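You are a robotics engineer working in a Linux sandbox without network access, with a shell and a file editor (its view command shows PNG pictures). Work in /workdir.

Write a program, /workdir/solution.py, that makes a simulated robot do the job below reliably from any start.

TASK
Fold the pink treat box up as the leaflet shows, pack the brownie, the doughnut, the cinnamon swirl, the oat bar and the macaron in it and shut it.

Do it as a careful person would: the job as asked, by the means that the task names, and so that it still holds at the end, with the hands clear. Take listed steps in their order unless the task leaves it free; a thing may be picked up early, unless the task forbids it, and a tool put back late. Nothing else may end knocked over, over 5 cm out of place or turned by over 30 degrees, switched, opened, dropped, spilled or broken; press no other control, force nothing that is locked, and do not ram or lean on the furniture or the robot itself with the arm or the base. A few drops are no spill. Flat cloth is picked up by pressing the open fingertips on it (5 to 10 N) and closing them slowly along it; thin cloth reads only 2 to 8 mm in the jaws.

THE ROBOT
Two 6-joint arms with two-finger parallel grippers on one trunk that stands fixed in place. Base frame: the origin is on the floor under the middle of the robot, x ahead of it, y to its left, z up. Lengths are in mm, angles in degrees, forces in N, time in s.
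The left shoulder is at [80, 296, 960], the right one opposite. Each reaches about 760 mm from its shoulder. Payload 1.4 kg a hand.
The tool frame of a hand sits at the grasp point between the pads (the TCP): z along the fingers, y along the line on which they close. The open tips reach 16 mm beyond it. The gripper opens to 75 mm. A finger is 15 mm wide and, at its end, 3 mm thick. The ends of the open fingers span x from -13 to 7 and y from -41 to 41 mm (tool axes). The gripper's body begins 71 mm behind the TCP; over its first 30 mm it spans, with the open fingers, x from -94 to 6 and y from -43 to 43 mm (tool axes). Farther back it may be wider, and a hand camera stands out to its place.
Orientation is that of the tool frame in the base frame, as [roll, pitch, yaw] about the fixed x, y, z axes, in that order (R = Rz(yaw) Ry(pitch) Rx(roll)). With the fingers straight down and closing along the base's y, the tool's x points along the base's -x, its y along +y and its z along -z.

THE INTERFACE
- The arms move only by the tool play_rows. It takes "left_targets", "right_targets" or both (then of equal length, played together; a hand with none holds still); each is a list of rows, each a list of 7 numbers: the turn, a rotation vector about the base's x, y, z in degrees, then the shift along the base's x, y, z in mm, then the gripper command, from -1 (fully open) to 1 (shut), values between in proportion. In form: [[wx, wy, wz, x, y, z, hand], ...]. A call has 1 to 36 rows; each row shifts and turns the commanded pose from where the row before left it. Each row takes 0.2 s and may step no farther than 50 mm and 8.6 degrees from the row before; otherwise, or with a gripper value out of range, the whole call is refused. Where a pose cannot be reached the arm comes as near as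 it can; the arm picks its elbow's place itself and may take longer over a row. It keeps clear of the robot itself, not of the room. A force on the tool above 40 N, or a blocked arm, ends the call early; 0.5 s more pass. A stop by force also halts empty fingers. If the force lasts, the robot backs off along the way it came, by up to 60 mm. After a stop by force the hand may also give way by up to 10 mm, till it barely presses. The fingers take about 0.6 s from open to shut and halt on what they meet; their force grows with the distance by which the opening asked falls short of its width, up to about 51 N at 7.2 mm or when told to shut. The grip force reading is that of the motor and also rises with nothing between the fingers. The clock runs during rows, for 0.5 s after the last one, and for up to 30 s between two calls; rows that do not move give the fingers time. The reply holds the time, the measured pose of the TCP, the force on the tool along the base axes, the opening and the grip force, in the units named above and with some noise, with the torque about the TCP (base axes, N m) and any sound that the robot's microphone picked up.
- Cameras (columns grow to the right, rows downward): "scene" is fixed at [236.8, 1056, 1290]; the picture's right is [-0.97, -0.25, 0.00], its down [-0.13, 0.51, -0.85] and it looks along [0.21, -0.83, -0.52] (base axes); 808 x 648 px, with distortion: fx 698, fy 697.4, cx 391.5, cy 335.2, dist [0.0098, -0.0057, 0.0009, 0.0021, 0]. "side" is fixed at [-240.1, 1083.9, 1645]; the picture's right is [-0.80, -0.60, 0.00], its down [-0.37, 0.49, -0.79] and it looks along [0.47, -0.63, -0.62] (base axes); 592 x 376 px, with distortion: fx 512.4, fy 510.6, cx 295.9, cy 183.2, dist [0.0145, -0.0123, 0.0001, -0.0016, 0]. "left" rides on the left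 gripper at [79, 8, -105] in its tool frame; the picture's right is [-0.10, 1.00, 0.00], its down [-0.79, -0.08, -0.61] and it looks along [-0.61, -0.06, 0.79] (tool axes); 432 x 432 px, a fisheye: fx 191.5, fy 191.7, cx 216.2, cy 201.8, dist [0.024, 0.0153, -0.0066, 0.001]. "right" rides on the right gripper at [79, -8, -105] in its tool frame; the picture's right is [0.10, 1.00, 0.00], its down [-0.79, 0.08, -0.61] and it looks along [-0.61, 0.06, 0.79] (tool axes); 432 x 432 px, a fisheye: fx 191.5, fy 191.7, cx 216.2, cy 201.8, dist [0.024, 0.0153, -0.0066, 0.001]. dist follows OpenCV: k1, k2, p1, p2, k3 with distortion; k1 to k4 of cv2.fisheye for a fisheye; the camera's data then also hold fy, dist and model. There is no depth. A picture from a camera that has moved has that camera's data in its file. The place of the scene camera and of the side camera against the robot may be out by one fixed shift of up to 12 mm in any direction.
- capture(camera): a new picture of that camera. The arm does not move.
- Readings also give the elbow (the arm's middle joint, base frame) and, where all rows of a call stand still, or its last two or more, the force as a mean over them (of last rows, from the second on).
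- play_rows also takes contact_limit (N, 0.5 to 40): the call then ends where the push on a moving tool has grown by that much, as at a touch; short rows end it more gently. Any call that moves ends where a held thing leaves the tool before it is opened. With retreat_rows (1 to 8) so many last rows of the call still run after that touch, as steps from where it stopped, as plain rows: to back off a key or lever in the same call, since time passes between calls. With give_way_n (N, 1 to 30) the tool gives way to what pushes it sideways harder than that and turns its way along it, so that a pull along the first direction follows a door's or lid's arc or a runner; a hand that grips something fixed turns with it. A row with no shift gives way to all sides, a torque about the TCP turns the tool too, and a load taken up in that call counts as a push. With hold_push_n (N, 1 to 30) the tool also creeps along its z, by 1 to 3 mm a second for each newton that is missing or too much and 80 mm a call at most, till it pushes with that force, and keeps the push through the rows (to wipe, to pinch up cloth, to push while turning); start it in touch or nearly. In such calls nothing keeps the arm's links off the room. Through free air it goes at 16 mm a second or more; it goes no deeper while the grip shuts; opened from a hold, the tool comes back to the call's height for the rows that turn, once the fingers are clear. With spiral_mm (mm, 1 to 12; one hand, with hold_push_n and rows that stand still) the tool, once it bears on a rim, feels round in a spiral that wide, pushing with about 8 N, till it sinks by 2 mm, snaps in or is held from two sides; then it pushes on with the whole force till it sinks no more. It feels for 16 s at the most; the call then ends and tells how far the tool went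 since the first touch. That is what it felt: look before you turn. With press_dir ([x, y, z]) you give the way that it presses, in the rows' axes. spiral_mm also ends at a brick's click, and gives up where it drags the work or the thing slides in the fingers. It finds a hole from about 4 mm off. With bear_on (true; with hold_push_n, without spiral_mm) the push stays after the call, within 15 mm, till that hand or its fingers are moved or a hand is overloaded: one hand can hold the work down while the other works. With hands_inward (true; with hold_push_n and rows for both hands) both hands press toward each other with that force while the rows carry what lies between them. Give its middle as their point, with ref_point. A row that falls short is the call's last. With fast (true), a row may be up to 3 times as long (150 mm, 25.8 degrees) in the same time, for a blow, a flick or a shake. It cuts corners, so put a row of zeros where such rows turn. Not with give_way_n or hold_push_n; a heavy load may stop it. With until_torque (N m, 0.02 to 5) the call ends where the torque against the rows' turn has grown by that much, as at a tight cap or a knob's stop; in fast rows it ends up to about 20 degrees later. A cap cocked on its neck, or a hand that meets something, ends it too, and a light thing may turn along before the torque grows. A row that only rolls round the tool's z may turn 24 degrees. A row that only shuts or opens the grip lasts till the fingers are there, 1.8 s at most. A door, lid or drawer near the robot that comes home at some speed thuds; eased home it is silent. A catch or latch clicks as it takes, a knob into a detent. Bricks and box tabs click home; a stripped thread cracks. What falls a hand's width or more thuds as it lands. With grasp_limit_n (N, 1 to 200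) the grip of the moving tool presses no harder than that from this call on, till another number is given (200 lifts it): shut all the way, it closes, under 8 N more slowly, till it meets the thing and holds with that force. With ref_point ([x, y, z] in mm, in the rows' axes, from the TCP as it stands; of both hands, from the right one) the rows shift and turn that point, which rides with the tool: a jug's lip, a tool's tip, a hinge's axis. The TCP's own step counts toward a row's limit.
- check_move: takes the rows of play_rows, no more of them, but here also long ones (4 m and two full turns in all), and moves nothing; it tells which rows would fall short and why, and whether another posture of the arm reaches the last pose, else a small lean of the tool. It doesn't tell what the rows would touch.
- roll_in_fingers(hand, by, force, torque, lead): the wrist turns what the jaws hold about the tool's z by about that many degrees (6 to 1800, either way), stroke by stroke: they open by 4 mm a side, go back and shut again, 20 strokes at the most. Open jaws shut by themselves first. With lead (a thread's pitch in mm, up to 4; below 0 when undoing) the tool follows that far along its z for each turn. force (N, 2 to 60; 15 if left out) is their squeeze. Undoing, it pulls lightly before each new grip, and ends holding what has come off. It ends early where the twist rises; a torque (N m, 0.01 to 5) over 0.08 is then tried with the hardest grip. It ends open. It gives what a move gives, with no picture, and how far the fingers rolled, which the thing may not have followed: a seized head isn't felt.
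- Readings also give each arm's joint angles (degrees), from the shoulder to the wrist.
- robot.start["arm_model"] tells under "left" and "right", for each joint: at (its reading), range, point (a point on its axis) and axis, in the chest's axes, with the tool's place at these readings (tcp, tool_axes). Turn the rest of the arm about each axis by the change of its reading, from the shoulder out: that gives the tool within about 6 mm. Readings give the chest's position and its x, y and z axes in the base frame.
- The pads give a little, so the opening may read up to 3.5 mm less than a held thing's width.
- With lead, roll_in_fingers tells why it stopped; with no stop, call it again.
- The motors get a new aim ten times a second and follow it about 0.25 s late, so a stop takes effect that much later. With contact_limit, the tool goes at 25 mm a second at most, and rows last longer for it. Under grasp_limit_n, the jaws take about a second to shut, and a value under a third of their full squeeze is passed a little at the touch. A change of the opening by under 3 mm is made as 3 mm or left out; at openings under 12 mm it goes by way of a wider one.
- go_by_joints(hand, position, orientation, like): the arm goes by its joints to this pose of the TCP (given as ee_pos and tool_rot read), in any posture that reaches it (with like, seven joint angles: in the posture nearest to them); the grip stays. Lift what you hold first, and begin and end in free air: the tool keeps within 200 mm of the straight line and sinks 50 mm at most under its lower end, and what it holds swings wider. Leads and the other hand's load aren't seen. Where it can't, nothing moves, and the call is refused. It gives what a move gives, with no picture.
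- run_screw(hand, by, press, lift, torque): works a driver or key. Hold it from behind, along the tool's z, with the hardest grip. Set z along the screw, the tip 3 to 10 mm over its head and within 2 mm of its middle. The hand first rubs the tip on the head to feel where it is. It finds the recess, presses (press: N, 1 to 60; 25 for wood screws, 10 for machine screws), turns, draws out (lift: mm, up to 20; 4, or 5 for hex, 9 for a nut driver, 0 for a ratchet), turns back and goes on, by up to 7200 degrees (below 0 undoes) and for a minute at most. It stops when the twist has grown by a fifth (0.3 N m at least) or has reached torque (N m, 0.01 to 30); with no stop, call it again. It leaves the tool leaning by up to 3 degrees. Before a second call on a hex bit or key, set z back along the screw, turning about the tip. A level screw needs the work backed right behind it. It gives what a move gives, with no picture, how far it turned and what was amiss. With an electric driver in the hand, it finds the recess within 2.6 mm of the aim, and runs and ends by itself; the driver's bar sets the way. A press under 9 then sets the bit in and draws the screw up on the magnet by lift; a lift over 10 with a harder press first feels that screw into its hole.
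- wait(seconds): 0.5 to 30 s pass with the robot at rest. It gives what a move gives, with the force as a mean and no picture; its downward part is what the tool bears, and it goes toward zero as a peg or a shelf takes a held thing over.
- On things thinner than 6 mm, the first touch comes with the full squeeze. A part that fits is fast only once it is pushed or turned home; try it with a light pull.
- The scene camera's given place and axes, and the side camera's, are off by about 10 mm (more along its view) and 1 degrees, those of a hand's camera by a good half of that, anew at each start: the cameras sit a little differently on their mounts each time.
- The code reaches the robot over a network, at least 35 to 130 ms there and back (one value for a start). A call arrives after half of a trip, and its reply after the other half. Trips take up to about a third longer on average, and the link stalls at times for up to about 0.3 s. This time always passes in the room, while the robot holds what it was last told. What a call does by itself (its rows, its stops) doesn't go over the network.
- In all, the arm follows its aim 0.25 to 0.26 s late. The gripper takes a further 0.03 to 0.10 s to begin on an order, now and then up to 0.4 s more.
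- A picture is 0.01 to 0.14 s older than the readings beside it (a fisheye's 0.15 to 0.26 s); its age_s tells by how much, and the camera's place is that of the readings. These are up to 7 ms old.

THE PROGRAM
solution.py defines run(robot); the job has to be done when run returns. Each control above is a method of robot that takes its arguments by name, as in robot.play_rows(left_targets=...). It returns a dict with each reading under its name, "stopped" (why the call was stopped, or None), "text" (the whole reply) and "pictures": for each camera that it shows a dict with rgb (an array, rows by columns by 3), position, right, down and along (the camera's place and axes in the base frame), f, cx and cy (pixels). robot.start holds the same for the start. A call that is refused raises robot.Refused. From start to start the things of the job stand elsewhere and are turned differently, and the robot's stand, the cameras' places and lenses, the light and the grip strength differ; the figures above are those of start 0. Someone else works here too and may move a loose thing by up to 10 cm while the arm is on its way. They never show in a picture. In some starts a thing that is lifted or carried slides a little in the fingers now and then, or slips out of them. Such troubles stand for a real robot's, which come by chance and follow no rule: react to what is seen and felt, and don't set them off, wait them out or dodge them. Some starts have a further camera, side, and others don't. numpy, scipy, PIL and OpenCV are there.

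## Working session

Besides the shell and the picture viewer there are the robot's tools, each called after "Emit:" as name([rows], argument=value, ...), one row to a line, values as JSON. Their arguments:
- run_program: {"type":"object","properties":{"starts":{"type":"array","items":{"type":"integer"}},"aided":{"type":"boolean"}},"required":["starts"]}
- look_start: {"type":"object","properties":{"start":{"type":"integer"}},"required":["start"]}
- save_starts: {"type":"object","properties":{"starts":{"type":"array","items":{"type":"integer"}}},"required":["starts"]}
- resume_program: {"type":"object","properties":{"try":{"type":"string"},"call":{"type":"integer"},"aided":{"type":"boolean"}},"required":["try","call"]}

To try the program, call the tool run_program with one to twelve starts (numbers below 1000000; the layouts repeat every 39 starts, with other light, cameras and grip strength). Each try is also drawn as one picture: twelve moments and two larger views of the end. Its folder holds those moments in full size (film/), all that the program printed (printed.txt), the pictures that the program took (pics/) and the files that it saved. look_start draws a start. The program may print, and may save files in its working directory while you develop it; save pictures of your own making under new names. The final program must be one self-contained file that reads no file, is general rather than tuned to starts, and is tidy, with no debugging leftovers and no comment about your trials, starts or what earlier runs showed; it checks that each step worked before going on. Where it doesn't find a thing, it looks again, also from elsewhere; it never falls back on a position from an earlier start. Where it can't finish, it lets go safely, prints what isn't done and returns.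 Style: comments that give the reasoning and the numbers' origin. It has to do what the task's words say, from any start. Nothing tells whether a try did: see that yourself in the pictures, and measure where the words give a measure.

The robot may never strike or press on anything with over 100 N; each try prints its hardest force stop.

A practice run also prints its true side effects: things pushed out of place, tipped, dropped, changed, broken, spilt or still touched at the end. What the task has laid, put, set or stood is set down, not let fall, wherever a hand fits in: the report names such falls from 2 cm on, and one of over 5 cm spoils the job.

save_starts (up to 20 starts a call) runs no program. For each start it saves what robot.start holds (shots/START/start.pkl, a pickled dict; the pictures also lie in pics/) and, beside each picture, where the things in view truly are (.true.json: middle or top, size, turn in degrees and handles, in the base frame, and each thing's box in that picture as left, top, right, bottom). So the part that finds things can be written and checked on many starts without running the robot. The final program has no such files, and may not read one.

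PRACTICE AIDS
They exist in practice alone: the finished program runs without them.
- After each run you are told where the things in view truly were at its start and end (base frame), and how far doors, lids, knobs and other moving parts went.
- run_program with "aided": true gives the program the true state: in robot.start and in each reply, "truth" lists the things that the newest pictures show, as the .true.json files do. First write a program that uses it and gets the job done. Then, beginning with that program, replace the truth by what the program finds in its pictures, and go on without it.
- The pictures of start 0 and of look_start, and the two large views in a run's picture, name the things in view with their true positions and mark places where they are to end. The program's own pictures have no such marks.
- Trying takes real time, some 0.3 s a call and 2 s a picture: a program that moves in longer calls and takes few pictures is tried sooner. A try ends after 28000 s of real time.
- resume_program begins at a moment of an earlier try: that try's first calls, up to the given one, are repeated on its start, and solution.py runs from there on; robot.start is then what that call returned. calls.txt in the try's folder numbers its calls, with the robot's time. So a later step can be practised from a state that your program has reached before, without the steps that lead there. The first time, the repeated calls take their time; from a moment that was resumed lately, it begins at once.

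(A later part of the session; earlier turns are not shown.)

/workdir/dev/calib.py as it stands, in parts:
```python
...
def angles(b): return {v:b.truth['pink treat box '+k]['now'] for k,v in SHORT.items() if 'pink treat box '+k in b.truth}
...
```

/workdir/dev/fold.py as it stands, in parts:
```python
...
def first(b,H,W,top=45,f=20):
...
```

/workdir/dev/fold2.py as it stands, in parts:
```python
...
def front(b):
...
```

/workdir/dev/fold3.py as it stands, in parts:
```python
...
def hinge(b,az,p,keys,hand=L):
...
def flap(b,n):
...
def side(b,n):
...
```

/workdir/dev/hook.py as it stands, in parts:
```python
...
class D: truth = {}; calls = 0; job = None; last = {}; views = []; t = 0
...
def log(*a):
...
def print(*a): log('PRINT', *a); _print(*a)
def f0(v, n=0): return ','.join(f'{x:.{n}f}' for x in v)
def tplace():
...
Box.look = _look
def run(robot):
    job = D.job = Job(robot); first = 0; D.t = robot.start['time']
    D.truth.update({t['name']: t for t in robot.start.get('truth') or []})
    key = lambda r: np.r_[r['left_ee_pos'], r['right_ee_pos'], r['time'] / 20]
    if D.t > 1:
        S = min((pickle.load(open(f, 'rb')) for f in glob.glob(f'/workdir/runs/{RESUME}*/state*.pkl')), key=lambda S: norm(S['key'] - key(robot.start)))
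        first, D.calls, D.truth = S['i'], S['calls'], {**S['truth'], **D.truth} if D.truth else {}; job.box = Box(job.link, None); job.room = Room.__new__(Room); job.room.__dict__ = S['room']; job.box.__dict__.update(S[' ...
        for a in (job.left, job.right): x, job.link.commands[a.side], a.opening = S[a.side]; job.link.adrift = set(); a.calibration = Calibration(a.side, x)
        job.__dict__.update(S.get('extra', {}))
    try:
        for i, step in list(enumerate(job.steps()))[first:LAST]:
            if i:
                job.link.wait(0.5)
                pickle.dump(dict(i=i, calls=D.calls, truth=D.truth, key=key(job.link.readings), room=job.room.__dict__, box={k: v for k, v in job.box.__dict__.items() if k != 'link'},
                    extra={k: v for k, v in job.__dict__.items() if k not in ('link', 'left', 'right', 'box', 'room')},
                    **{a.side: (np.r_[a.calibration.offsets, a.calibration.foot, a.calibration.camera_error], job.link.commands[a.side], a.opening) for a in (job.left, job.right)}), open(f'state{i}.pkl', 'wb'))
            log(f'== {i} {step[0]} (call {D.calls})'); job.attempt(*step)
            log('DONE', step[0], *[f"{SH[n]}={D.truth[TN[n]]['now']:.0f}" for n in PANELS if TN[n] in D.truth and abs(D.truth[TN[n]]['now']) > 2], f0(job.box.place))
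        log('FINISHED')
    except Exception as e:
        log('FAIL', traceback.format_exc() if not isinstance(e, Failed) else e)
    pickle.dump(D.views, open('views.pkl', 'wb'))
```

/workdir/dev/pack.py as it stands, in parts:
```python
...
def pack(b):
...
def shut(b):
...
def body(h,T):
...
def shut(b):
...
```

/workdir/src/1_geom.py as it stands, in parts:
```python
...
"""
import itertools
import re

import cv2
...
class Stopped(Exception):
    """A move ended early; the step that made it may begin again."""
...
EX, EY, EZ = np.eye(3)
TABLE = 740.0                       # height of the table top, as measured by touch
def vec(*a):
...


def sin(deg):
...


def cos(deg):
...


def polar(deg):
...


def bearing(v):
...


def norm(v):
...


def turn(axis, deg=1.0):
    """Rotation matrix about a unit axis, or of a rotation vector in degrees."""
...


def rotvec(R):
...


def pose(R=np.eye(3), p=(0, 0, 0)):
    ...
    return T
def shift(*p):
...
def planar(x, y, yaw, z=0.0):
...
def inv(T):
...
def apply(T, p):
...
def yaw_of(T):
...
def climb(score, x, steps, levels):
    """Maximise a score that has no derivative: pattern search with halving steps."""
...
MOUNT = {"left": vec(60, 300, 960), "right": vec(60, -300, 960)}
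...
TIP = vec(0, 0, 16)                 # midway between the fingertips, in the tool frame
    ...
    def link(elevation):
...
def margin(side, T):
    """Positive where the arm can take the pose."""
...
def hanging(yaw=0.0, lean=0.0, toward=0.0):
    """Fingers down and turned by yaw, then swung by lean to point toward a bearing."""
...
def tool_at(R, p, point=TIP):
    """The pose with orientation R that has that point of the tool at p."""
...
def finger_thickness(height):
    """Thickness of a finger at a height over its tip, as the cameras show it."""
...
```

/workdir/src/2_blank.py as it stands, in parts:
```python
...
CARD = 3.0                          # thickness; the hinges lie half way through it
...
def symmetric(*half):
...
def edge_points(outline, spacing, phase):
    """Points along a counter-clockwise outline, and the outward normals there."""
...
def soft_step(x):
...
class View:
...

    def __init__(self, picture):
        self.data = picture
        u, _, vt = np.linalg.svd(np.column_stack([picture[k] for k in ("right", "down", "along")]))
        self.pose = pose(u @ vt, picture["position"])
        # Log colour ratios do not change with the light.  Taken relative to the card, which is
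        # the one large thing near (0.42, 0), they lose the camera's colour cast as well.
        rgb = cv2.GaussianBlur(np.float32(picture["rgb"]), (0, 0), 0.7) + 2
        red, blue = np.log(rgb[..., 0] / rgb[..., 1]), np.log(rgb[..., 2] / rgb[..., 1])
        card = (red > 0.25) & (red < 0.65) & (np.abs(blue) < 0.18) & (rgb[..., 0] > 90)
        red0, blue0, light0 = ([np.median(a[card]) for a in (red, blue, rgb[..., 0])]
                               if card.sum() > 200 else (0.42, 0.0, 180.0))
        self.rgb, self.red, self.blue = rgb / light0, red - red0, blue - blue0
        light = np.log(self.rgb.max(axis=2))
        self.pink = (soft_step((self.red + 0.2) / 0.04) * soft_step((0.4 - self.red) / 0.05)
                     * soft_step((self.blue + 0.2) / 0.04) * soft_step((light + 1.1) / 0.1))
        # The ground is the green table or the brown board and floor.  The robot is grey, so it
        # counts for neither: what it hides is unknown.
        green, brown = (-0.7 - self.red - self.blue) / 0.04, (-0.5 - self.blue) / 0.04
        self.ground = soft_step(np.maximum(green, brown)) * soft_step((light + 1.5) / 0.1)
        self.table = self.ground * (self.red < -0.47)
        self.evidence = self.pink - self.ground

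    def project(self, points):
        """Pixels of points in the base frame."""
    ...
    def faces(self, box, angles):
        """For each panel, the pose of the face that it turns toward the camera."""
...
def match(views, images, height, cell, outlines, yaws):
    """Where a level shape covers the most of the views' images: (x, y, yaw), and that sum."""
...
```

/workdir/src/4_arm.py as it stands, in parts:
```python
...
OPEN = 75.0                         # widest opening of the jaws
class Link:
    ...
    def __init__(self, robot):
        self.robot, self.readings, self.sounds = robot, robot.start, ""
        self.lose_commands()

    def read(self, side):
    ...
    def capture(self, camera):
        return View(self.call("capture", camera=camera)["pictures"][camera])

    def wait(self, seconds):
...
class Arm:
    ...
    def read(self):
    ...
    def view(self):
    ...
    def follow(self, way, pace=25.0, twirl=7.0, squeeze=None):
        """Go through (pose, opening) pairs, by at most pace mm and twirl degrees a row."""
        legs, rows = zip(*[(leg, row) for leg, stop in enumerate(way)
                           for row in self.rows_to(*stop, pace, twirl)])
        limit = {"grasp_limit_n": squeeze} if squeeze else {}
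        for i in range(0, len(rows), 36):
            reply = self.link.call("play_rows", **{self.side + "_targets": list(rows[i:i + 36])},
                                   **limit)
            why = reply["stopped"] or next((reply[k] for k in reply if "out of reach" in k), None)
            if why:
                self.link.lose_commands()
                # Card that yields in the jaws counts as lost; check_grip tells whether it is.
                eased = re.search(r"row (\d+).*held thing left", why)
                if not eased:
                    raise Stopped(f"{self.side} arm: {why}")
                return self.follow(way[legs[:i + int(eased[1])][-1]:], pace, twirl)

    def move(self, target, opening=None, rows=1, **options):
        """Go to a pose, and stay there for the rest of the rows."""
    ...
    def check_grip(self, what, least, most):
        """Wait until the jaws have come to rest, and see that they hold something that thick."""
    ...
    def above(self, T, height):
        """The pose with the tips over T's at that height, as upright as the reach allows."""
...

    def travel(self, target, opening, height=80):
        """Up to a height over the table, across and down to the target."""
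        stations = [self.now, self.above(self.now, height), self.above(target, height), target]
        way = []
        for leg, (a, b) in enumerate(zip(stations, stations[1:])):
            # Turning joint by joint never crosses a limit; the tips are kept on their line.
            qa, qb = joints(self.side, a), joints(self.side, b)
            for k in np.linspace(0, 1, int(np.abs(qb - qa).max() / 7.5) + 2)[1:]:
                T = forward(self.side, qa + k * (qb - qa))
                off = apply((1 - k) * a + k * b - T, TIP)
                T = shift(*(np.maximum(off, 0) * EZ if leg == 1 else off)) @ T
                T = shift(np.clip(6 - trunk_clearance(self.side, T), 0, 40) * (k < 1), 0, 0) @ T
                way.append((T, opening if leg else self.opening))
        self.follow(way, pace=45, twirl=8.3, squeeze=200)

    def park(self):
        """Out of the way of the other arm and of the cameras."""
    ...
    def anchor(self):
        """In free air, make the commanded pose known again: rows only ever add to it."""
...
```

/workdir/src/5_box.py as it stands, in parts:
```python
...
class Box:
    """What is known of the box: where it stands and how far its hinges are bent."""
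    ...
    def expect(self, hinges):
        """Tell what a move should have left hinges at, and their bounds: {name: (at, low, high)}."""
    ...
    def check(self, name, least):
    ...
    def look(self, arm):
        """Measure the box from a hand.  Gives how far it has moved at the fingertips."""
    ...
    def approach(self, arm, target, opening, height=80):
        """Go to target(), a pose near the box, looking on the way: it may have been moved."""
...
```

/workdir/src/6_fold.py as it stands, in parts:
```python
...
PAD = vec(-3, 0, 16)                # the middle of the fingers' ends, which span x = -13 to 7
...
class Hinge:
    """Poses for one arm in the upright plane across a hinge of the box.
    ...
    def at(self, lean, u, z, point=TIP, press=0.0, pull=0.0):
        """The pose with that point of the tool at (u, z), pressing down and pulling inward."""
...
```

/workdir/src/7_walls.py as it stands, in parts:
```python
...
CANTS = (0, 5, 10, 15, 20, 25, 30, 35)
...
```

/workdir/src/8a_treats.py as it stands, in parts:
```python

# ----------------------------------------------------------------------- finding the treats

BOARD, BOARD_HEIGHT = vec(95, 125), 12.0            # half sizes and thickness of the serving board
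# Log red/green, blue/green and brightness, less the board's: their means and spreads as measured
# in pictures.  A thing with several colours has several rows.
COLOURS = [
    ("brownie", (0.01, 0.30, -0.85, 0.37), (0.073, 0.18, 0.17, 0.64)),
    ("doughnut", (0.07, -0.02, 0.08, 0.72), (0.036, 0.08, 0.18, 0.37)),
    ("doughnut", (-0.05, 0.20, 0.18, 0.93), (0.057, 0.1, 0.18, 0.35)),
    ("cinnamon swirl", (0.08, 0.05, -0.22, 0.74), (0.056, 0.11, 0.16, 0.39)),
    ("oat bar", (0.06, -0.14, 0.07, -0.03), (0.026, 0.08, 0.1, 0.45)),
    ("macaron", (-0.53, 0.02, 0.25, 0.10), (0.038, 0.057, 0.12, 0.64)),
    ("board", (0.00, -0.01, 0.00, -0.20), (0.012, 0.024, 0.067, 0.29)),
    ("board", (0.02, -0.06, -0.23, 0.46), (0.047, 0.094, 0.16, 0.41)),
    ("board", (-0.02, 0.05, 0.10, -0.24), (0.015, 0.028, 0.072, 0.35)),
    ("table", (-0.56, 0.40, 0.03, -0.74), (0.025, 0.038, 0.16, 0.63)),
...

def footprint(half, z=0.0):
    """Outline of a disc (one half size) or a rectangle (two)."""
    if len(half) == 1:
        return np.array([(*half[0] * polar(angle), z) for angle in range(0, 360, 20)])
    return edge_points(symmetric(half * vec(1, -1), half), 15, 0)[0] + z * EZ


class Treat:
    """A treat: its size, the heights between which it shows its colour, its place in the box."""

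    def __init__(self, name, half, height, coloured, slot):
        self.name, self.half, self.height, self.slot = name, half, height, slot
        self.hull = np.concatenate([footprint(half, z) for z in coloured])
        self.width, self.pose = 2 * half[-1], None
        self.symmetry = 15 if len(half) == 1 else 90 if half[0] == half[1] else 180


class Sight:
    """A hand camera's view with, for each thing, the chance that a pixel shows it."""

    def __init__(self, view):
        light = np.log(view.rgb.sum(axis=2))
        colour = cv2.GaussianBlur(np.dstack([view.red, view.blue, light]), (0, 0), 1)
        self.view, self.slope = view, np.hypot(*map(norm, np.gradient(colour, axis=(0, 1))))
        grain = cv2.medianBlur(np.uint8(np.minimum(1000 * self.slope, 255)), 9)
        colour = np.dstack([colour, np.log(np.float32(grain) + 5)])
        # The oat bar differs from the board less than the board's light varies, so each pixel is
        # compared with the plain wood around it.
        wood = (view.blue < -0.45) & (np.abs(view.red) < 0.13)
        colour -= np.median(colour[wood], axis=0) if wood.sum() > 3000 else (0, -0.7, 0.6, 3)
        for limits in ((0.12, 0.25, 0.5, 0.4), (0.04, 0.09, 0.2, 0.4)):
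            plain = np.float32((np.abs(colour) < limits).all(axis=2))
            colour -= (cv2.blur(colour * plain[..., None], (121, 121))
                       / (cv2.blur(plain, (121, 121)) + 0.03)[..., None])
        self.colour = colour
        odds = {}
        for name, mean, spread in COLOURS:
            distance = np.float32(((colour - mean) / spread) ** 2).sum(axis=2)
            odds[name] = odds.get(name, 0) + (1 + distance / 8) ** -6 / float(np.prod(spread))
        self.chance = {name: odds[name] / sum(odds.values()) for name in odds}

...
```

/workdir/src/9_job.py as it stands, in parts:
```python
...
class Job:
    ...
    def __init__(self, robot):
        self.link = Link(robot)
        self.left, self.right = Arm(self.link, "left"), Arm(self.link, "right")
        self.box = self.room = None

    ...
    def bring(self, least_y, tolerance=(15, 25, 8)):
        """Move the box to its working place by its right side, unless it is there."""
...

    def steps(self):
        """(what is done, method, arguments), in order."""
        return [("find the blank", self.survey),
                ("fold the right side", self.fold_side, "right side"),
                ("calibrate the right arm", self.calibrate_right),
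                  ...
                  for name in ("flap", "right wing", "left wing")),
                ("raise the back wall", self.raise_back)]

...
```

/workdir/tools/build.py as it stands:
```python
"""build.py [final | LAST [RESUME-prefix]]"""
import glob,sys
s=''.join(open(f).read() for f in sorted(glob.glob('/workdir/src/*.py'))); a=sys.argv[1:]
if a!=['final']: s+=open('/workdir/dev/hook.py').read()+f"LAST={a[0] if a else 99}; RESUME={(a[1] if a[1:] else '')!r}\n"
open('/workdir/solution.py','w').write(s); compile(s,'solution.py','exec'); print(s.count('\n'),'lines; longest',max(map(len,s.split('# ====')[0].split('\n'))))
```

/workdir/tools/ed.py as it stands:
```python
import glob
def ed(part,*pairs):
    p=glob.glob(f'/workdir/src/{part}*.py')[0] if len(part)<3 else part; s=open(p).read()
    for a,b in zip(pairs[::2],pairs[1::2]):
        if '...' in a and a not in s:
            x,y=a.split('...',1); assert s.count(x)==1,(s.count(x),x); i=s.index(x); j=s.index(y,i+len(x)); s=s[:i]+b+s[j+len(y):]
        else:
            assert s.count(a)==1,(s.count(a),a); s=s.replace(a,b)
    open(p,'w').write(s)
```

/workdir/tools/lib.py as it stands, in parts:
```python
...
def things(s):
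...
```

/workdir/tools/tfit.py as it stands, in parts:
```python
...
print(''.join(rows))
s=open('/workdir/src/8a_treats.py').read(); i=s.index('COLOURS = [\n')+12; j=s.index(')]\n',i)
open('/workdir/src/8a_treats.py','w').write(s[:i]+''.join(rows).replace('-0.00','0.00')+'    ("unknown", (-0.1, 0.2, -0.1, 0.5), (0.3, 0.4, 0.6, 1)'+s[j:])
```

```bash
cd /workdir && python3 - <<'E'
exec(open('/workdir/tools/ed.py').read())
s=open('/workdir/src/8a_treats.py').read(); i=s.index('COLOURS = ['); j=s.index('def footprint')
s='''

# ----------------------------------------------------------------------- finding the treats

BOARD, BOARD_HEIGHT = vec(95, 125), 12.0            # half sizes and thickness of the serving board
# Half sizes (one for what is round), height, the heights between which it shows its own colour,
# and its place in the box: the round ones at the back, which is filled first.
TREATS = {"cinnamon swirl": ((26,), 22, (6, 16), (53, 38)),
          "doughnut": ((26,), 23, (8, 16), (-53, 38)),
          "macaron": ((21.5,), 24, (4, 20), (0, 44)),
          "oat bar": ((37.5, 20), 22, (22,), (34, -22)),
          "brownie": ((25, 25), 28, (0, 28), (-45, -22))}
# Logs of red/green, blue/green, brightness and grain, less those of the board: their means and
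# spreads as measured in pictures.  A thing with several looks has several rows.
'''+s[i:j]+'''def footprint(half, z=0.0):
    """Outline of a disc (one half size) or a rectangle (two)."""
    if len(half) == 1:
        return np.array([(*half[0] * polar(angle), z) for angle in range(0, 360, 20)])
    return edge_points(symmetric(half * vec(1, -1), half), 15, 0)[0] + z * EZ


def distance(beyond):
    """Least signed distance of points from a block, given how far each lies beyond its faces."""
    return (norm(beyond.clip(0)) + beyond.max(axis=-1).clip(None, 0)).min(axis=-1)


def finger(gap, side):
    """Points on one finger in the tool frame; it widens toward the hand's body."""
    return np.array([(x, side * (gap / 2 + y), 16 - up)
                     for up in range(0, 89, 8) for y in (0, finger_thickness(up))
                     for x in np.linspace(7, -np.interp(up, (0, 25, 45, 60, 70),
                                                        (12, 26, 42, 62, 94)), 5)])


class Treat:
    """A treat, and where it was last seen."""

    def __init__(self, name):
        self.half, self.height, coloured, self.slot = TREATS[name]
        self.name, self.width, self.pose = name, 2 * self.half[-1], None
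        # The blurred rim does not count for its colour.
        self.hull = np.concatenate([footprint(0.93 * vec(*self.half), z) for z in coloured])
        self.symmetry = 15 if len(self.half) == 1 else 90 if np.ptp(self.half) == 0 else 180

    def distance(self, points):
        p = apply(inv(self.pose), points)
        across = np.abs(p[..., :2]) if len(self.half) == 2 else norm(p[..., None, :2])
        return distance(np.concatenate([across - self.half, p[..., 2:] - self.height], axis=-1))


class Sight:
    """A hand camera's view with, for each thing, the chance that a pixel shows it."""

    def __init__(self, arm):
        self.view = view = arm.view()
        light = np.log(view.rgb.sum(axis=2))
        colour = cv2.GaussianBlur(np.dstack([view.red, view.blue, light]), (0, 0), 1)
        self.slope = np.hypot(*map(norm, np.gradient(colour, axis=(0, 1))))
        grain = cv2.medianBlur(np.uint8(np.minimum(1000 * self.slope, 255)), 9)
        colour = np.dstack([colour, np.log(np.float32(grain) + 5)])
        # The oat bar differs from the board by less than the light on the board varies, so each
        # pixel is compared with the plain wood around it.
        self.wood = wood = (view.blue < -0.45) & (np.abs(view.red) < 0.13)
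        colour -= np.median(colour[wood], axis=0) if wood.sum() > 8000 else (0, -0.7, 0.6, 3)
        for limits in ((0.12, 0.25, 0.5, 0.4), (0.04, 0.09, 0.2, 0.4)):
            plain = np.float32((np.abs(colour) < limits).all(axis=2))
            colour -= (cv2.blur(colour * plain[..., None], (121, 121))
                       / (cv2.blur(plain, (121, 121)) + 0.03)[..., None])
        odds = {}
        for name, mean, spread in COLOURS:              # Student's t with 8 degrees of freedom
            squares = np.float32(((colour - mean) / spread) ** 2).sum(axis=2)
            odds[name] = odds.get(name, 0) + (1 + squares / 8) ** -6 / float(np.prod(spread))
        fingers = sum(self.mask(arm.now, finger(arm.gap, side)) for side in (1, -1))
        clear = cv2.dilate(fingers, np.ones((5, 5))) == 0
        self.chance = {name: clear * odds[name] / sum(odds.values()) for name in odds}

    def mask(self, T, points):
        hull = cv2.convexHull(np.int32(16 * self.view.project(apply(T, points))))
        return cv2.fillConvexPoly(np.zeros(self.slope.shape, np.uint8), hull, 1, shift=4)

    def covers(self, treat, T):
        """Whether a treat at T would lie within the lens's circle and not behind the hand."""
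        pixels = self.view.project(apply(T, treat.hull)) - [self.view.data[k] for k in ("cx", "cy")]
        return (norm(pixels).max() < 205 and pixels[:, 1].max() < 30
                and sum(self.chance.values())[self.mask(T, treat.hull) > 0].mean() > 0.92)

    def search(self, image, half, height, yaws, region):
        """(x, y, yaw) at which a footprint covers the most of an image within a region."""
        image = np.float32(image * self.mask(shift(0, 0, height), region * (1, 1, 0)))
        return match([self.view], [image], height, 4, [footprint(half)], yaws)[0]

    def fit(self, treat, place, z):
        """A treat's pose near a place, by colour and outline, and how well it shows (0 to 1)."""
        alike = ("cinnamon swirl", "doughnut")
        inside = sum(self.chance[name] for name in (alike if treat.name in alike else [treat.name]))
        inside -= 0.4 * (sum(self.chance.values()) - self.chance["robot"])
        outline = 10 * self.slope.clip(0, 0.08) - 0.5

        def score(place):
            mask = self.mask(planar(*place, z), treat.hull)
            rim = cv2.morphologyEx(mask, cv2.MORPH_GRADIENT, np.ones((3, 3)))
            return inside[mask > 0].sum() + outline[rim > 0].sum()

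        T = planar(*climb(score, place, (4, 4, 6 * (len(treat.half) - 1)), 4)[0], z)
        mask = self.mask(T, treat.hull) > 0
        return T, self.chance[treat.name][mask].sum() / (mask.sum() + 100)
'''
open('/workdir/src/8a_treats.py','w').write(s)
ed('2','def __init__(self, picture):','def __init__(self, picture, food=False):',
'''        self.ground = soft_step(np.maximum(green, brown)) * soft_step((light + 1.5) / 0.1)
''','''        ground = np.minimum(green, -brown) if food else np.maximum(green, brown)
        self.ground = soft_step(ground) * soft_step((light + 1.5) / 0.1)
''','''counts for neither: what it hides is unknown.''','''counts for neither: what it hides is unknown.  So does brown once food hides the box.''')
ed('4','''robot, robot.start, ""
''','''robot, robot.start, ""
        self.food = False                           # whether treats may lie in or over the box
''','["pictures"][camera])','["pictures"][camera], self.food)',
'if not eased:','if not eased or self.link.food:')
E
cat > src/8b_pack.py <<'E'


# -------------------------------------------------------------------------------- packing

GRASP = vec(-3, 0, 6)               # where between the pads a treat's middle is held
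GENTLE = 4                          # N; soft food keeps a dent from about 7 N on
CAMERA_BODY = np.array([(x, y, -85) for x in (60, 95) for y in (-25, 25)])


class Packer:
    """Finds the treats and carries them into the box."""

    def __init__(self, box, room, left, right):
        self.box, self.room, self.arms = box, room, (right, left)
        self.waiting, self.packed = [Treat(name) for name in TREATS], []
        self.board = box.pose @ shift(40, -280, 0)  # until it is seen: the table before the box

    def in_box(self, place):
        return (np.abs(apply(inv(self.box.pose), (*place[:2], 0))[:2]) < (96.5, 79)).all()

    def level(self, place):
        """Height of what a treat at that place lies on."""
        on_board = (np.abs(apply(inv(self.board), (*place[:2], 0))[:2]) < BOARD).all()
        return TABLE + (CARD if self.in_box(place) else BOARD_HEIGHT * on_board)

    def around(self, T, half):
        return np.maximum(apply(T, footprint(half)), (self.room.edge, -np.inf, 0))

    def update(self, sight):
        """Note where the waiting treats show, and forget those that should show and do not."""
        for treat in self.waiting:
            known = treat.pose is not None
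            region = (self.around(treat.pose, (150,)) if known else
                      np.r_[self.around(self.board, BOARD + 90), self.around(self.box.pose, (170,))])
            place = sight.search(sight.chance[treat.name], treat.half, TABLE + 25,
                                 range(0, treat.symmetry, 15), region)
            T, shown = sight.fit(treat, place, self.level(place))
            expected = known and sight.covers(treat, treat.pose)
            if shown > 0.27 and sight.covers(treat, T) and (expected or not known):
                treat.pose = T
            elif expected:
                treat.pose = None

    def look_down(self, T):
        """Look at a place from 30 cm above it, with the right hand unless it is out of reach."""
        def options():
            for arm, lean in itertools.product(self.arms, (0, 8, -8, 16, -16, 24, 32)):
                out = bearing(T[:3, 3] - MOUNT[arm.side])
                yield arm, tool_at(hanging(out, lean, out), T[:3, 3], vec(58, 0, 200))

        arm, target = max(options(), key=lambda option: min(5, margin(option[0].side, option[1])))
        self.go(arm, target, 130)
        return Sight(arm)

    def go(self, arm, target, height):
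        for other in self.arms:
            if other is not arm:
                other.park()
        arm.travel(target, OPEN, height)
        arm.anchor()

    def survey(self):
        """Find the board and all waiting treats, looking farther afield while one is missing."""
        for _ in range(3):
            before, sight = self.board, self.look_down(self.board)
            self.board = planar(*sight.search(sight.wood, BOARD, TABLE + BOARD_HEIGHT,
                                              range(0, 180, 4), self.around(before, (380,))), TABLE)
            if norm((self.board - before)[:2, 3]) < 50:
                break
        self.update(sight)
        for T in [self.box.pose @ shift(0, -50, 0)] + [self.board @ shift(*130 * polar(angle), 0)
                                                       for angle in range(45, 360, 90)]:
            if any(treat.pose is None for treat in self.waiting):
                self.update(self.look_down(T))

    def others(self, treat):
        return [t for t in self.waiting + self.packed if t is not treat and t.pose is not None]

    def clearance(self, treat, points):
        """Least distance of points from the other treats, the box's walls and its open lid."""
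        x, y, z = np.moveaxis(apply(inv(self.box.pose), points), -1, 0)
        inward = np.minimum(95 - np.abs(x), 72.5 - np.abs(y - 1.7))
        walls = distance(np.stack([np.abs(inward + 5) - 5, z - 57], axis=-1))
        wings = distance(np.stack([np.abs(x) - 100, 120 - y, z - 50 - 0.52 * (y - 79)], axis=-1))
        # Card gives way, so it may be brushed.
        return np.min([walls + 3, wings] + [t.distance(points) for t in self.others(treat)], axis=0)

    def slot(self, treat):
        """The free place in the box that is nearest to the treat's own, in the box's frame."""
        places = np.array(list(itertools.product(range(-120, 121, 4), range(-80, 81, 4), (0, 90))))
        outlines = np.array([apply(planar(*place), footprint(treat.half, 10))
                             for place in places + (*treat.slot, 0)])
        # 166 by 121 mm are left between the wings, the flap and the back ears.
        room = np.min([((83, 63) - np.abs(outlines[..., :2] - (0, 3))).min(axis=(1, 2))]
                      + [t.distance(apply(self.box.pose, outlines)) - 3 for t in self.others(treat)],
                      axis=0)
        best = np.argmin(norm(places) - 50 * room.clip(None, 0))
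        return planar(*places[best] + (*treat.slot, 0), CARD)

    def plan(self, treat):
        """The best way to move a treat: its ease, the arm, the grip in the treat's frame and the
        release in the box's.  The hand leans alike in both, so the treat stays level."""
        def best(arm, base, lean, gap):
            hand = np.r_[finger(gap, 1), finger(gap, -1), CAMERA_BODY]
            # The fingers' lowest corner stays 3.5 mm over what the treat lies on.
            grips = [tool_at(hanging(yaw, lean, yaw), (3.5 + 10 * cos(lean) + 10 * sin(abs(lean)))
                             * EZ, GRASP) for yaw in range(0, 360, treat.symmetry)]

            def ease(grip):
                reach = min(margin(arm.side, shift(0, 0, z) @ base @ grip) for z in (0, 70)) - 2
                clear = self.clearance(treat, apply(base @ grip, hand)) if reach > 0 else -20
                return min(clear, 10) + min(reach, 10) / 3 * (clear > 0 or reach < 0)

            return max(((ease(grip), grip) for grip in grips), key=lambda option: option[0])

        slot, plans = self.slot(treat), []
        for arm, lean in itertools.product(self.arms, (22, 12, 30, 0, 38, -8, 46)):
            ease, grip = best(arm, treat.pose, lean, min(OPEN, treat.width + 20))
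            release_ease, release = best(arm, self.box.pose @ slot, lean, treat.width + 7)
            plans.append((min(ease, release_ease + 3, 9), arm, grip, slot @ release))
        return max(plans, key=lambda plan: plan[0])

    def rake(self, treat):
        """Draw a treat that cannot be gripped toward the right arm, with two fingertips."""
        arm, out = self.arms[0], bearing(treat.pose[:3, 3] - MOUNT["right"])
        frame = planar(*treat.pose[:2, 3], out, treat.pose[2, 3])
        far = apply(inv(frame) @ treat.pose, footprint(treat.half))[:, 0].max()

        def behind(lean, pull, z):
            return frame @ tool_at(hanging(0, lean), (far + 15 + lean / 2 - pull, 0, z), PAD)

        lean = max(range(0, 61, 5), key=lambda lean: min(3, margin("right", behind(lean, 0, 9))))
        self.go(arm, behind(lean, 0, 50), 85)
        arm.follow([(behind(lean, *spot), 22) for spot in ((0, 50), (0, 9), (85, 9), (75, 60))],
                   pace=8)

    def pick(self, treat):
        """Take a treat, which may have been moved on the way.  Gives the arm, grip and release."""
        for _ in range(4):
            ease, arm, grip, release = self.plan(treat)
            before = treat.pose @ grip
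            self.go(arm, shift(0, 0, 70) @ before, 85)
            self.update(Sight(arm))
            if treat.pose is None or ease < -3:
                break
            grip = min((planar(0, 0, yaw) @ grip for yaw in range(0, 360, treat.symmetry)),
                       key=lambda grip: norm(rotvec(inv(before) @ treat.pose @ grip)))
            T, gap = treat.pose @ grip, min(OPEN, treat.width + 20)
            clear = self.clearance(treat, apply(T, np.r_[finger(gap, 1), finger(gap, -1)]))
            if norm((T - before)[:3, 3]) < 15 and clear > min(ease - 6, 2):
                arm.follow([(shift(0, 0, z) @ T, gap) for z in (60, 15, 0, 0)], pace=15)
                arm.move(T, 0, rows=6, squeeze=GENTLE)
                arm.check_grip(treat.name, treat.width - 16, treat.width + 8)
                return arm, grip, release
        raise Stopped(f"the {treat.name} is not where it was")

    def put(self, treat, arm, grip, release):
        """Carry the held treat just over the wall, set it down and see that it lies there."""
        box, gap = self.box, arm.gap
        arm.move(shift(0, 0, 65) @ arm.target, pace=15)
        for _ in range(3):
            arm.travel(shift(0, 0, 70) @ box.pose @ release, 0, 75, pace=25, squeeze=GENTLE)
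            if box.look(arm) < 12:
                break
        arm.check_grip(treat.name, gap - 10, gap + 3)
        T = box.pose @ release
        arm.follow([(shift(0, 0, z) @ T, 0) for z in (70, 12, 5, 0, -1)], pace=15)
        arm.follow([(T, gap + 9)] * 4 + [(shift(0, 0, 80) @ T, gap + 9)], pace=15)
        sight, T = Sight(arm), T @ inv(grip)
        if sight.view.pink[sight.mask(T, treat.hull) > 0].mean() > 0.4:
            raise Stopped(f"the {treat.name} does not lie in its place")
        treat.pose = T

    def pack_one(self):
        """Pack the first treat that can be gripped, raking one nearer if none can."""
        for _ in range(4):
            if any(treat.pose is None for treat in self.waiting):
                self.survey()
            seen = [treat for treat in self.waiting if treat.pose is not None]
            if not seen:
                raise Stopped(f"the {self.waiting[0].name} is not in sight")
            treat = next((treat for treat in seen if self.plan(treat)[0] > -3), None)
            if treat:
                try:
                    held = self.pick(treat)
                finally:
                    treat.pose = None               # unknown until it is seen in the box
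                self.put(treat, *held)
            elif self.in_box(seen[0].pose[:2, 3]):  # it has slipped in by itself
                treat = seen[0]
            else:
                self.rake(seen[0])
                seen[0].pose = None
                continue
            self.waiting.remove(treat)
            return self.packed.append(treat)
        raise Stopped(f"the {self.waiting[0].name} cannot be gripped")
E
python3 - <<'E'
exec(open('/workdir/tools/ed.py').read())
ed('4','def travel(self, target, opening, height=80):','def travel(self, target, opening, height=80, pace=45, squeeze=200):','self.follow(way, pace=45, twirl=8.3, squeeze=200)','self.follow(way, pace, 8.3, squeeze)')
E
cat > /tmp/a.py <<'E'
exec(open('/workdir/tools/lib.py').read())
import types
L,R=[types.SimpleNamespace(side=s) for s in MOUNT]
for s in range(39):
    th=things(s); d=th['doughnut']; B=planar(*d['centre'][:2],d['yaw'],TABLE)@shift(55,0,0); P=apply(B,footprint(BOARD)); P=P[abs(P[:,0]-390)<125]
    y=max(140,P[:,1].max()+110) if len(P) else 140
    p=Packer(Box(None,planar(390,y,0,TABLE)),None,L,R); p.board=B; r=[]; t0=time.time()
    for t in p.waiting: t.pose=planar(*th[t.name]['centre'][:2],th[t.name]['yaw'],752)
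    for t in list(p.waiting):
        e,a,g,rel=p.plan(t); t.pose=p.box.pose@rel@inv(g); r.append(f"{t.name[0]}{a.side[0].upper()}{np.degrees(np.arccos(-g[2,2])):.0f}:{e:.0f}")
    print(s,round(y),*r,end=' || ' if s%2==0 else '\n')
print(time.time()-t0,[apply(inv(p.box.pose),t.pose[:3,3]) for t in p.waiting])
E
python3 /tmp/a.py
```

```text
0 207 cR46:9 dL22:7 mL46:7 oL22:9 bR22:9 || 1 140 cR38:9 dR30:9 mR46:7 oL0:9 bR22:9
2 140 cR38:9 dR30:9 mR46:7 oR30:8 bR22:9 || 3 140 cR38:9 dR30:9 mR46:7 oR30:8 bR22:9
4 191 cR46:9 dL8:9 mR46:7 oL22:9 bR22:9 || 5 140 cR38:9 dR30:9 mR46:7 oR8:-20 bR22:9
6 140 cR38:9 dR30:9 mR46:7 oR30:8 bR22:9 || 7 140 cR38:9 dR30:9 mR46:7 oR30:8 bR22:9
8 140 cR38:9 dR30:9 mR46:7 oR30:8 bR22:9 || 9 140 cR38:9 dR30:9 mR46:7 oR30:8 bR22:9
10 140 cR38:9 dR30:9 mR46:7 oR30:8 bR22:9 || 11 140 cR38:9 dR30:9 mR46:7 oR30:8 bR22:9
12 140 cR38:9 dR30:9 mR46:7 oR30:8 bR22:9 || 13 140 cR38:9 dR30:9 mR46:7 oL0:9 bR22:9
14 140 cR38:9 dR30:9 mR46:7 oL22:9 bR22:9 || 15 222 cL22:9 dL8:9 mL46:7 oL30:8 bR30:9
16 140 cR38:9 dR30:9 mR46:7 oR0:-37 bR22:9 || 17 212 cL30:9 dR46:3 mL46:7 oL22:9 bR38:9
18 169 cR46:9 dR38:9 mR46:7 oL30:8 bR22:9 || 19 140 cR38:9 dR30:9 mR46:7 oR30:8 bR22:9
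20 140 cR38:9 dR30:9 mR46:7 oR30:8 bR22:9 || 21 140 cR38:9 dR30:9 mR46:7 oR30:8 bR22:9
22 140 cR38:9 dR30:9 mR46:7 oR30:8 bR22:9 || 23 140 cR38:9 dR30:9 mR46:7 oR30:8 bR22:9
24 147 cR38:9 dR30:9 mR46:7 oL0:9 bR22:9 || 25 140 cR38:9 dR30:9 mR46:7 oR8:-20 bR22:9
26 140 cR38:9 dR30:9 mR46:7 oR30:8 bR22:9 || 27 140 cR38:9 dR30:9 mR46:7 oR8:-20 bR22:9
28 140 cR38:9 dR30:9 mR46:7 oR30:8 bR22:9 || 29 140 cR38:9 dR30:9 mR46:7 oR30:8 bR22:9
30 140 cR38:9 dR30:9 mR46:7 oR30:8 bR22:9 || 31 140 cR38:9 dR30:9 mR46:7 oR30:8 bR22:9
32 140 cR38:9 dR30:9 mR46:7 oL22:9 bR22:9 || 33 140 cR38:9 dR30:9 mR46:7 oL12:9 bL0:9
34 140 cR38:9 dR30:9 mR46:7 oR30:8 bR22:9 || 35 196 cR46:9 dL8:9 mR46:7 oL22:9 bR22:9
36 140 cR38:9 dR30:9 mR46:7 oR30:8 bR22:9 || 37 187 cR46:9 dL8:9 mR46:7 oL22:9 bR22:9
38 140 cR38:9 dR30:9 mR46:7 oR30:8 bR22:9 || 3.9253361225128174 [array([53., 38.,  3.]), array([-53.,  38.,   3.]), array([ 0., 44.,  3.]), array([ 34., -22.,   3.]), array([-45., -22.,   3.])]
```

```bash
cd /workdir && python3 - <<'E'
exec(open('/workdir/tools/ed.py').read())
s=open('/workdir/src/8b_pack.py').read(); i=s.index('    def plan('); j=s.index('    def rake(')
s=s[:i]+'''    def ease(self, treat, arm, T, gap):
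        """How freely a hand comes down to T: its clearance in mm, unless the reach is tighter."""
        reach = min(margin(arm.side, shift(0, 0, z) @ T) for z in (0, 70))
        if reach < 2:
            return reach - 10
        hand = np.r_[finger(gap, 1), finger(gap, -1), CAMERA_BODY]
        return min(reach + 3, self.clearance(treat, apply(T, hand)), 9)

    def plan(self, treat):
        """The best way to move a treat: its ease, the arm, the grip in the treat's frame and the
        release in the box's.  Where the reach asks for it, the treat is set down a little aslant."""
        def release(arm, grip, tilt):
            out = bearing(apply(self.box.pose, slot[:3, 3]) - MOUNT[arm.side]) - self.box.place[2]
            T = pose(turn(vec(*polar(out - 90), 0), tilt) @ slot[:3, :3], slot[:3, 3])
            T = shift(0, 0, CARD - apply(T, footprint(treat.half))[:, 2].min()) @ T @ grip
            # The box is measured more closely than the treats, so 4 mm less will do in it.
            return min(9, self.ease(treat, arm, self.box.pose @ T, treat.width + 7) + 4) - tilt / 8, T

        slot, plans, first = self.slot(treat), [], operator.itemgetter(0)
        for lean, arm in itertools.product((22, 12, 0, 30, -8, 38, 46), self.arms):
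            # The fingers' lowest corner stays 3.5 mm over what the treat lies on.
            height = 3.5 + 10 * cos(lean) + 10 * sin(abs(lean))
            grips = [tool_at(hanging(yaw, lean, yaw), height * EZ, GRASP)
                     for yaw in range(0, 360, treat.symmetry)]
            take = max(((self.ease(treat, arm, treat.pose @ grip, treat.opening), grip)
                        for grip in grips), key=first)
            leave = max((release(arm, grip, tilt) for grip in grips for tilt in (0, 8, 16)), key=first)
            plans.append((min(take[0], leave[0]) - abs(lean - 15) / 20, arm, take[1], leave[1]))
        return max(plans, key=first)

'''+s[j:]
open('/workdir/src/8b_pack.py','w').write(s)
ed('8b','[(x, y, -85) for x in (60, 95) for y in (-25, 25)]','[(x, y, -85) for x in range(15, 96, 10) for y in (-25, 0, 25)]',
'''            T, gap = treat.pose @ grip, min(OPEN, treat.width + 20)
            clear = self.clearance(treat, apply(T, np.r_[finger(gap, 1), finger(gap, -1)]))
            if norm((T - before)[:3, 3]) < 15 and clear > min(ease - 6, 2):
''','''            T, gap = treat.pose @ grip, treat.opening
            if norm((T - before)[:3, 3]) < 15 and self.ease(treat, arm, T, gap) > min(ease - 2, 3):
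''')
ed('8a','''        # The blurred rim''','''        self.opening = min(OPEN, self.width + 24)
        # The blurred rim''')
ed('1','import itertools\n','import itertools\nimport operator\n')
E
sed -i 's/:{e:.0f}")/\/{np.degrees(np.arccos(min(1,t.pose[2,2]))):.0f}:{e:.0f}")/' /tmp/a.py; cp /tmp/a.py tools/tplan.py; python3 /tmp/a.py
```

```text
0 207 cL8/0:8 dR22/16:7 mL12/0:3 oL12/0:9 bR22/0:9 || 1 140 cL22/8:8 dL8/0:8 mR12/16:7 oR12/8:8 bR12/0:9
2 140 cR30/8:7 dR8/0:8 mR22/16:7 oR12/8:8 bR12/0:9 || 3 140 cR30/8:7 dR8/0:8 mR12/16:7 oR12/8:8 bR22/0:9
4 191 cL12/8:8 dL8/0:8 mR22/16:4 oL22/0:9 bR22/0:9 || 5 140 cL22/8:8 dL8/0:8 mR12/16:7 oR0/16:6 bR12/0:8
6 140 cR30/8:7 dL8/0:8 mR12/16:7 oR12/8:8 bR12/0:9 || 7 140 cL22/8:8 dR8/0:8 mR12/16:7 oR22/8:7 bR12/0:9
8 140 cR38/8:7 dR22/8:8 mR30/16:4 oR12/8:8 bR12/0:9 || 9 140 cR30/8:7 dR8/0:8 mR12/16:7 oR12/8:8 bR12/0:9
10 140 cR30/8:7 dR8/0:8 mR12/16:7 oR12/8:8 bR12/0:9 || 11 140 cL22/8:8 dL8/0:8 mR12/16:7 oR12/8:8 bR12/0:9
12 140 cR30/8:7 dR8/0:8 mR12/16:7 oR12/8:8 bR12/0:9 || 13 140 cL12/8:8 dL8/0:8 mR12/16:7 oL0/0:8 bR12/0:9
14 140 cL12/8:8 dR8/0:8 mR12/16:7 oL12/0:9 bR12/0:9 || 15 222 cL12/8:8 dL8/0:8 mL12/0:3 oL30/0:5 bL22/0:9
16 140 cR30/8:7 dR8/0:8 mR38/0:3 oR12/8:-59 bR22/0:9 || 17 212 cL30/8:7 dR22/16:7 mL12/0:3 oL22/0:8 bR38/0:6
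18 169 cR46/8:6 dR30/8:6 mR30/16:3 oR22/8:7 bR22/0:9 || 19 140 cR38/8:7 dR8/0:8 mR22/16:5 oR12/8:8 bR12/0:9
20 140 cR30/8:7 dR8/0:8 mR22/16:7 oR12/8:8 bR12/0:9 || 21 140 cR30/8:7 dR8/0:8 mR12/16:7 oR12/8:8 bR12/0:9
22 140 cR30/8:7 dR8/0:8 mR12/16:7 oR12/8:8 bR12/0:9 || 23 140 cR30/8:7 dR8/0:8 mR12/16:7 oR12/8:8 bR12/0:9
24 147 cL12/8:8 dL8/0:8 mR12/16:7 oL0/0:8 bR12/0:9 || 25 140 cL22/8:8 dL8/0:8 mR12/16:7 oR0/16:6 bR12/0:8
26 140 cR30/8:7 dR8/0:8 mR12/16:7 oR12/8:8 bR12/0:9 || 27 140 cL8/0:8 dL8/0:8 mR12/16:7 oR0/16:6 bR12/0:8
28 140 cR30/8:7 dR8/0:8 mR12/16:7 oR12/8:8 bR22/0:9 || 29 140 cR30/8:7 dR8/0:8 mR12/16:7 oR12/8:8 bR12/0:9
30 140 cR30/8:7 dR8/0:8 mR12/16:7 oR22/8:7 bR22/0:9 || 31 140 cR30/8:7 dR8/0:8 mR22/16:7 oR12/8:8 bR12/0:9
32 140 cR30/8:7 dL8/0:8 mR12/16:7 oL22/0:8 bR12/0:9 || 33 140 cL12/8:8 dL8/0:8 mR12/16:7 oL12/0:8 bL0/0:8
34 140 cR30/8:7 dR8/0:8 mR12/16:7 oR12/8:8 bR12/0:9 || 35 196 cL12/8:8 dL8/0:8 mR30/16:3 oL12/0:9 bR22/0:9
36 140 cR30/8:7 dR8/0:8 mR12/16:7 oR12/8:8 bR12/0:9 || 37 187 cL12/8:8 dL8/0:8 mR22/16:4 oL12/0:9 bL12/0:9
38 140 cR30/8:7 dR8/0:8 mR12/16:7 oR12/8:8 bR12/0:9 || 6.3825812339782715 [array([53. , 38. ,  6.6]), array([-53.,  38.,   3.]), array([ 0. , 44. ,  8.9]), array([ 34. , -22. ,   8.5]), array([-45., -22.,   3.])]
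```

```bash
cd /workdir && python3 - <<'E'
exec(open('/workdir/tools/ed.py').read())
s=open('/workdir/src/8b_pack.py').read(); i=s.index('    def clearance('); j=s.index('    def slot('); s=s[:i]+s[j:]
s=s.replace('''        hand = np.r_[finger(gap, 1), finger(gap, -1), CAMERA_BODY]
        return min(reach + 3, self.clearance(treat, apply(T, hand)), 9)
''','''        hand = apply(T, np.r_[finger(gap, 1), finger(gap, -1), CAMERA_BODY])
        x, y, z = apply(inv(self.box.pose), hand).T
        inward = np.minimum(95 - np.abs(x), 72.5 - np.abs(y - 1.7))
        walls = distance(np.c_[inward if self.in_box(T[:2, 3]) else -10 - inward, z - 57])
        lid = distance(np.c_[np.abs(x) - 100, 120 - y, z - 50 - 0.52 * (y - 79)])   # with its wings
        return min(9, reach + 3, walls + 3, lid, *(t.distance(hand) for t in self.others(treat)))
''').replace("unless the reach is tighter.\"\"\"","unless the reach is tighter.\n\n        Card gives way, so the walls may be brushed.\"\"\"")
open('/workdir/src/8b_pack.py','w').write(s)
ed('8a','''TREATS = {"cinnamon...(0, 44)),
''','''TREATS = {"macaron": ((21.5,), 24, (4, 20), (0, 44)),
          "cinnamon swirl": ((26,), 22, (6, 16), (54, 38)),
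          "doughnut": ((26,), 23, (8, 16), (-54, 38)),
''')
ed('9','self.box = self.room = None','self.box = self.room = self.packer = None',
'''    def steps(self):''','''    def pack(self):
        if not self.packer:
            self.bring(140, (20, 25, 10))
            self.packer = Packer(self.box, self.room, self.left, self.right)
        self.link.food = True
        self.packer.pack_one()

    def steps(self):''','''self.raise_back)]''','''self.raise_back),
                *((f"pack treat {i + 1} of 5", self.pack) for i in range(len(TREATS)))]''')
s=open('dev/hook.py').read()
s=s.replace("if k not in ('link', 'left', 'right', 'box', 'room')},","if k not in ('link', 'left', 'right', 'box', 'room', 'packer')},\n                    packer=job.packer and (job.packer.board, [t.__dict__ for t in job.packer.waiting], [t.__dict__ for t in job.packer.packed]),")
s=s.replace("        job.__dict__.update(S.get('extra', {}))\n","""        job.__dict__.update(S.get('extra', {}))
        if S.get('packer'):
            def mkt(d): t = Treat(d['name']); t.pose = d['pose']; return t
            P = job.packer = Packer(job.box, job.room, job.left, job.right); P.board = S['packer'][0]; P.waiting, P.packed = ([mkt(d) for d in l] for l in S['packer'][1:]); job.link.food = True
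""")
s=s.replace("def run(robot):","""def terr(t):
    g = D.truth.get(t.name)
    if t.pose is None: return t.name[0] + '-'
    return t.name[0] + (f0(t.pose[:3, 3] - g['centre'] + (0, 0, t.height / 2)) + (f"/{(yaw_of(t.pose) - g['yaw'] + t.symmetry / 2) % t.symmetry - t.symmetry / 2:.0f}" if len(t.half) > 1 else '') if g else f0(t.pose[:3, 3]))
_fit = Sight.fit; D.q = {}
def fit_(self, t, *a): r = _fit(self, t, *a); D.q[t.name] = r[1]; return r
Sight.fit = fit_
_up = Packer.update
def update_(self, sight): _up(self, sight); log('  treats', f'c{D.calls}', *[f'{terr(t)}(q{D.q[t.name]:.2f})' for t in self.waiting])
Packer.update = update_
def inbox():
    if not D.truth: return ''
    B = inv(planar(*tplace(), TABLE))
    return ' '.join(f"{n[0]}({f0(apply(B, D.truth[n]['centre']))}/{D.truth[n]['yaw'] - tplace()[2]:.0f})" for n in TREATS if n in D.truth and abs(apply(B, D.truth[n]['centre'])[1]) < 85)
def run(robot):""").replace("f0(job.box.place))\n        log('FINISHED')","f0(job.box.place), inbox())\n        log('FINISHED')")
open('dev/hook.py','w').write(s)
E
python3 tools/tplan.py | grep -E ":(-|[0-5]\b)"; python3 tools/build.py 99 091; grep "== 14" runs/091*/log.txt
```

```text
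0 207 mL12/0:9 cR46/8:6 dL22/0:2 oL22/0:8 bR22/0:9 || 1 140 mR12/16:7 cR30/8:7 dR12/16:7 oR12/8:8 bR12/0:9
8 140 mR30/16:0 cR38/8:7 dR22/16:7 oR12/8:8 bR12/0:9 || 9 140 mR12/16:7 cR30/8:7 dR12/16:7 oR12/8:8 bR12/0:9
14 140 mL12/0:9 cR30/8:7 dR12/16:7 oL22/0:8 bR12/0:9 || 15 222 mL12/0:9 cL8/16:6 dL8/8:4 oL30/0:5 bL22/0:9
16 140 mR38/0:-5 cR30/8:7 dR12/16:7 oR12/8:-59 bR22/0:9 || 17 212 mL12/0:9 cR46/8:6 dR46/16:-0 oL22/0:8 bL46/16:-8
18 169 mR38/0:-5 cR46/8:6 dR38/16:6 oR22/8:7 bR22/0:9 || 19 140 mR22/16:5 cR38/8:7 dR12/16:7 oR12/8:8 bR12/0:9
1866 lines; longest 103
937 == 14 raise the back wall (call 523)
```

```bash
cd /workdir && cat > src/8c_shut.py <<'E'


# ------------------------------------------------------------------------------- shutting

class Lid:
    """Shuts the lid.  The left hand pushes it from behind; the right hand first keeps the box
    from sliding away and then serves as a shoehorn for the flap."""

    HORN = vec(-10, 0, 16)          # the corner of the right fingertips that is lowest when canted

    def __init__(self, box, left, right):
        self.box, self.left, self.right = box, left, right
        self.back = Hinge(box, left, (0, 79), 90,
                          [(-20, 150, 70), (-40, 10, 160), (-40, 0, 100), (0, -130, 56)])
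        self.front = Hinge(box, right, (10, 79), -90,
                           [(-45, 160, 35), (5, 190, 76), (-28, 141, 48)], CANTS[4:])

    def pushing(self, angle, r, lean, force=0.0, wall=90.0, off=0.0):
        """The left fingertips on the lid's back, r from its hinge."""
        normal = polar(wall + angle - 90)
        spot = 53.2 * polar(wall) + r * polar(wall + angle) + (CARD + off) * normal + (0, CARD / 2)
        return self.back.at(lean, *spot, TIP, *force * normal[::-1]), 0

    def horn(self, lean, u, z, force=0.0):
        return self.front.at(lean, u, z, self.HORN, 0, force), 0

    def swing_over(self):
        """Raise the lid and hold it 30 degrees short of shut."""
        box, left, right = self.box, self.left, self.right
        wall, angle = box.angles["back wall"], box.angles["lid"]

        def under(wall, lean, depth, off=0.0):
            """The side of the fingers against the lid's far edge, that far up from their tips."""
            edge = 53.2 * polar(wall) + 149.3 * polar(wall + angle)
            spot = edge - depth * polar(lean + 90) + (finger_thickness(depth) + off) * polar(lean)
            return self.back.at(lean, *spot), 0

        low = wall + angle < 65
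        box.approach(left, lambda: (under(wall, -20, 40, 40) if low else
                                    self.pushing(angle, 115, -40, 0, wall, 30))[0], 0, 165 + 70 * (not low))
        self.front.approach(-45, 185, 40, self.HORN, 0, 90)
        right.follow([self.horn(-45, 160, 35)])
        box.expect({"back wall": (48, 20, 90), "lid": (35, 0, 70)})     # if it has to be let go
        if low:
            left.follow([under(wall + (75 - wall - angle) * k, -20 - 20 * k, 40 - 10 * k)
                         for k in np.linspace(0, 1, 10)], pace=20)
        left.follow([self.pushing(angle, 115, -40), self.pushing(angle, 70, -40, 1.5)], pace=20)
        box.pose = box.pose @ shift(0, -6, 0)       # it has slid up to the right hand
        left.follow([self.pushing(a, 70 + 0.7 * a, a / 6 - 40, 2.5 - a / 50)
                     for a in np.linspace(angle + 5, 60, 12)]
                    # Back toward the hinge, to leave room; the crease takes 150 N mm.
                    + [self.pushing(60, r, -30, 150 / r) for r in np.linspace(110, 35, 8)], pace=12)

    def tuck(self):
        """Bend the flap under, and let it slide down the right fingers into the box."""
        box, left, right = self.box, self.left, self.right

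        def flap_edge():
            angle = box.angles["back wall"] + box.angles["lid"]
            return ((53.2 * polar(box.angles["back wall"]) + 147.8 * polar(angle)
                     + 44 * polar(angle + box.angles["flap"])) * (-1, 1) + (0, CARD / 2))

        box.expect({"back wall": (88, 84, 90), "lid": (62, 45, 75),
                    "flap": (box.angles["flap"], 30, 80)})
        right.follow([self.horn(-45, 225, 45), self.horn(-35, 225, 100)])
        box.look(right)
        right.follow([self.horn(-10, *flap_edge() + (30, 0)), self.horn(5, *flap_edge() + (18, -12))])
        box.look(right)
        u, z = flap_edge() + (6, -12)
        # The fingertips end 8 mm inside the front wall and 9 mm below its top.
        right.follow([self.horn(5 - 30 * k, u + (141 - u) * k, z + (63 - z) * k ** 0.7, 3.5 * k)
                      for k in np.linspace(0, 1, 16)] + [self.horn(-25, 141, 63, 3.5)] * 3
                     + [self.horn(-28, 141, 48, 3.5)] * 3, pace=6)
        left.follow([self.pushing(a, r, -30, 4) for a, r in ((62, 50), (64, 65), (68, 70), (76, 74),
                                                            (83, 78), (83, 78))], pace=3)
        right.follow([self.horn(-35, 155, 70, 1), self.horn(-35, 190, 110)], pace=12)
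        right.park()

    def press_home(self):
        box, left = self.box, self.left
        left.follow([self.pushing(a, r, -10, 3) for a, r in ((83, 100), (85, 120), (91, 120))], pace=4)
        left.link.wait(5)                           # the creases set meanwhile
        left.follow([(shift(0, 0, z) @ left.now, 0) for z in (10, 80)], pace=10)
        left.park()
E
python3 - <<'E'
exec(open('/workdir/tools/ed.py').read())
ed('9','''    def steps(self):''','''    def shut(self):
        box, lid = self.box, Lid(self.box, self.left, self.right)
        self.right.park()
        lid.swing_over()
        try:
            lid.tuck()
            lid.press_home()
        finally:
            box.expect({"back wall": (89, 35, 90), "lid": (91, 25, 93), "flap": (88, 30, 90)})
        # Seen from the side, a lid that has come up again stands out against the table.
        self.left.travel(self.left.above(box.pose @ tool_at(hanging(), (-50, 0, 0)), 150), OPEN, 150)
        box.look(self.left)
        self.left.park()
        box.check("lid", 175 - box.angles["back wall"])

    def steps(self):''','''range(len(TREATS)))]''','''range(len(TREATS))),
                ("shut the lid", self.shut)]''')
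ed('8c','        box, left = self.box, self.left\n        left.follow([self.pushing(a, r, -10','        left = self.left\n        left.follow([self.pushing(a, r, -10')
E
python3 tools/build.py 99
```

```text
1966 lines; longest 108
```

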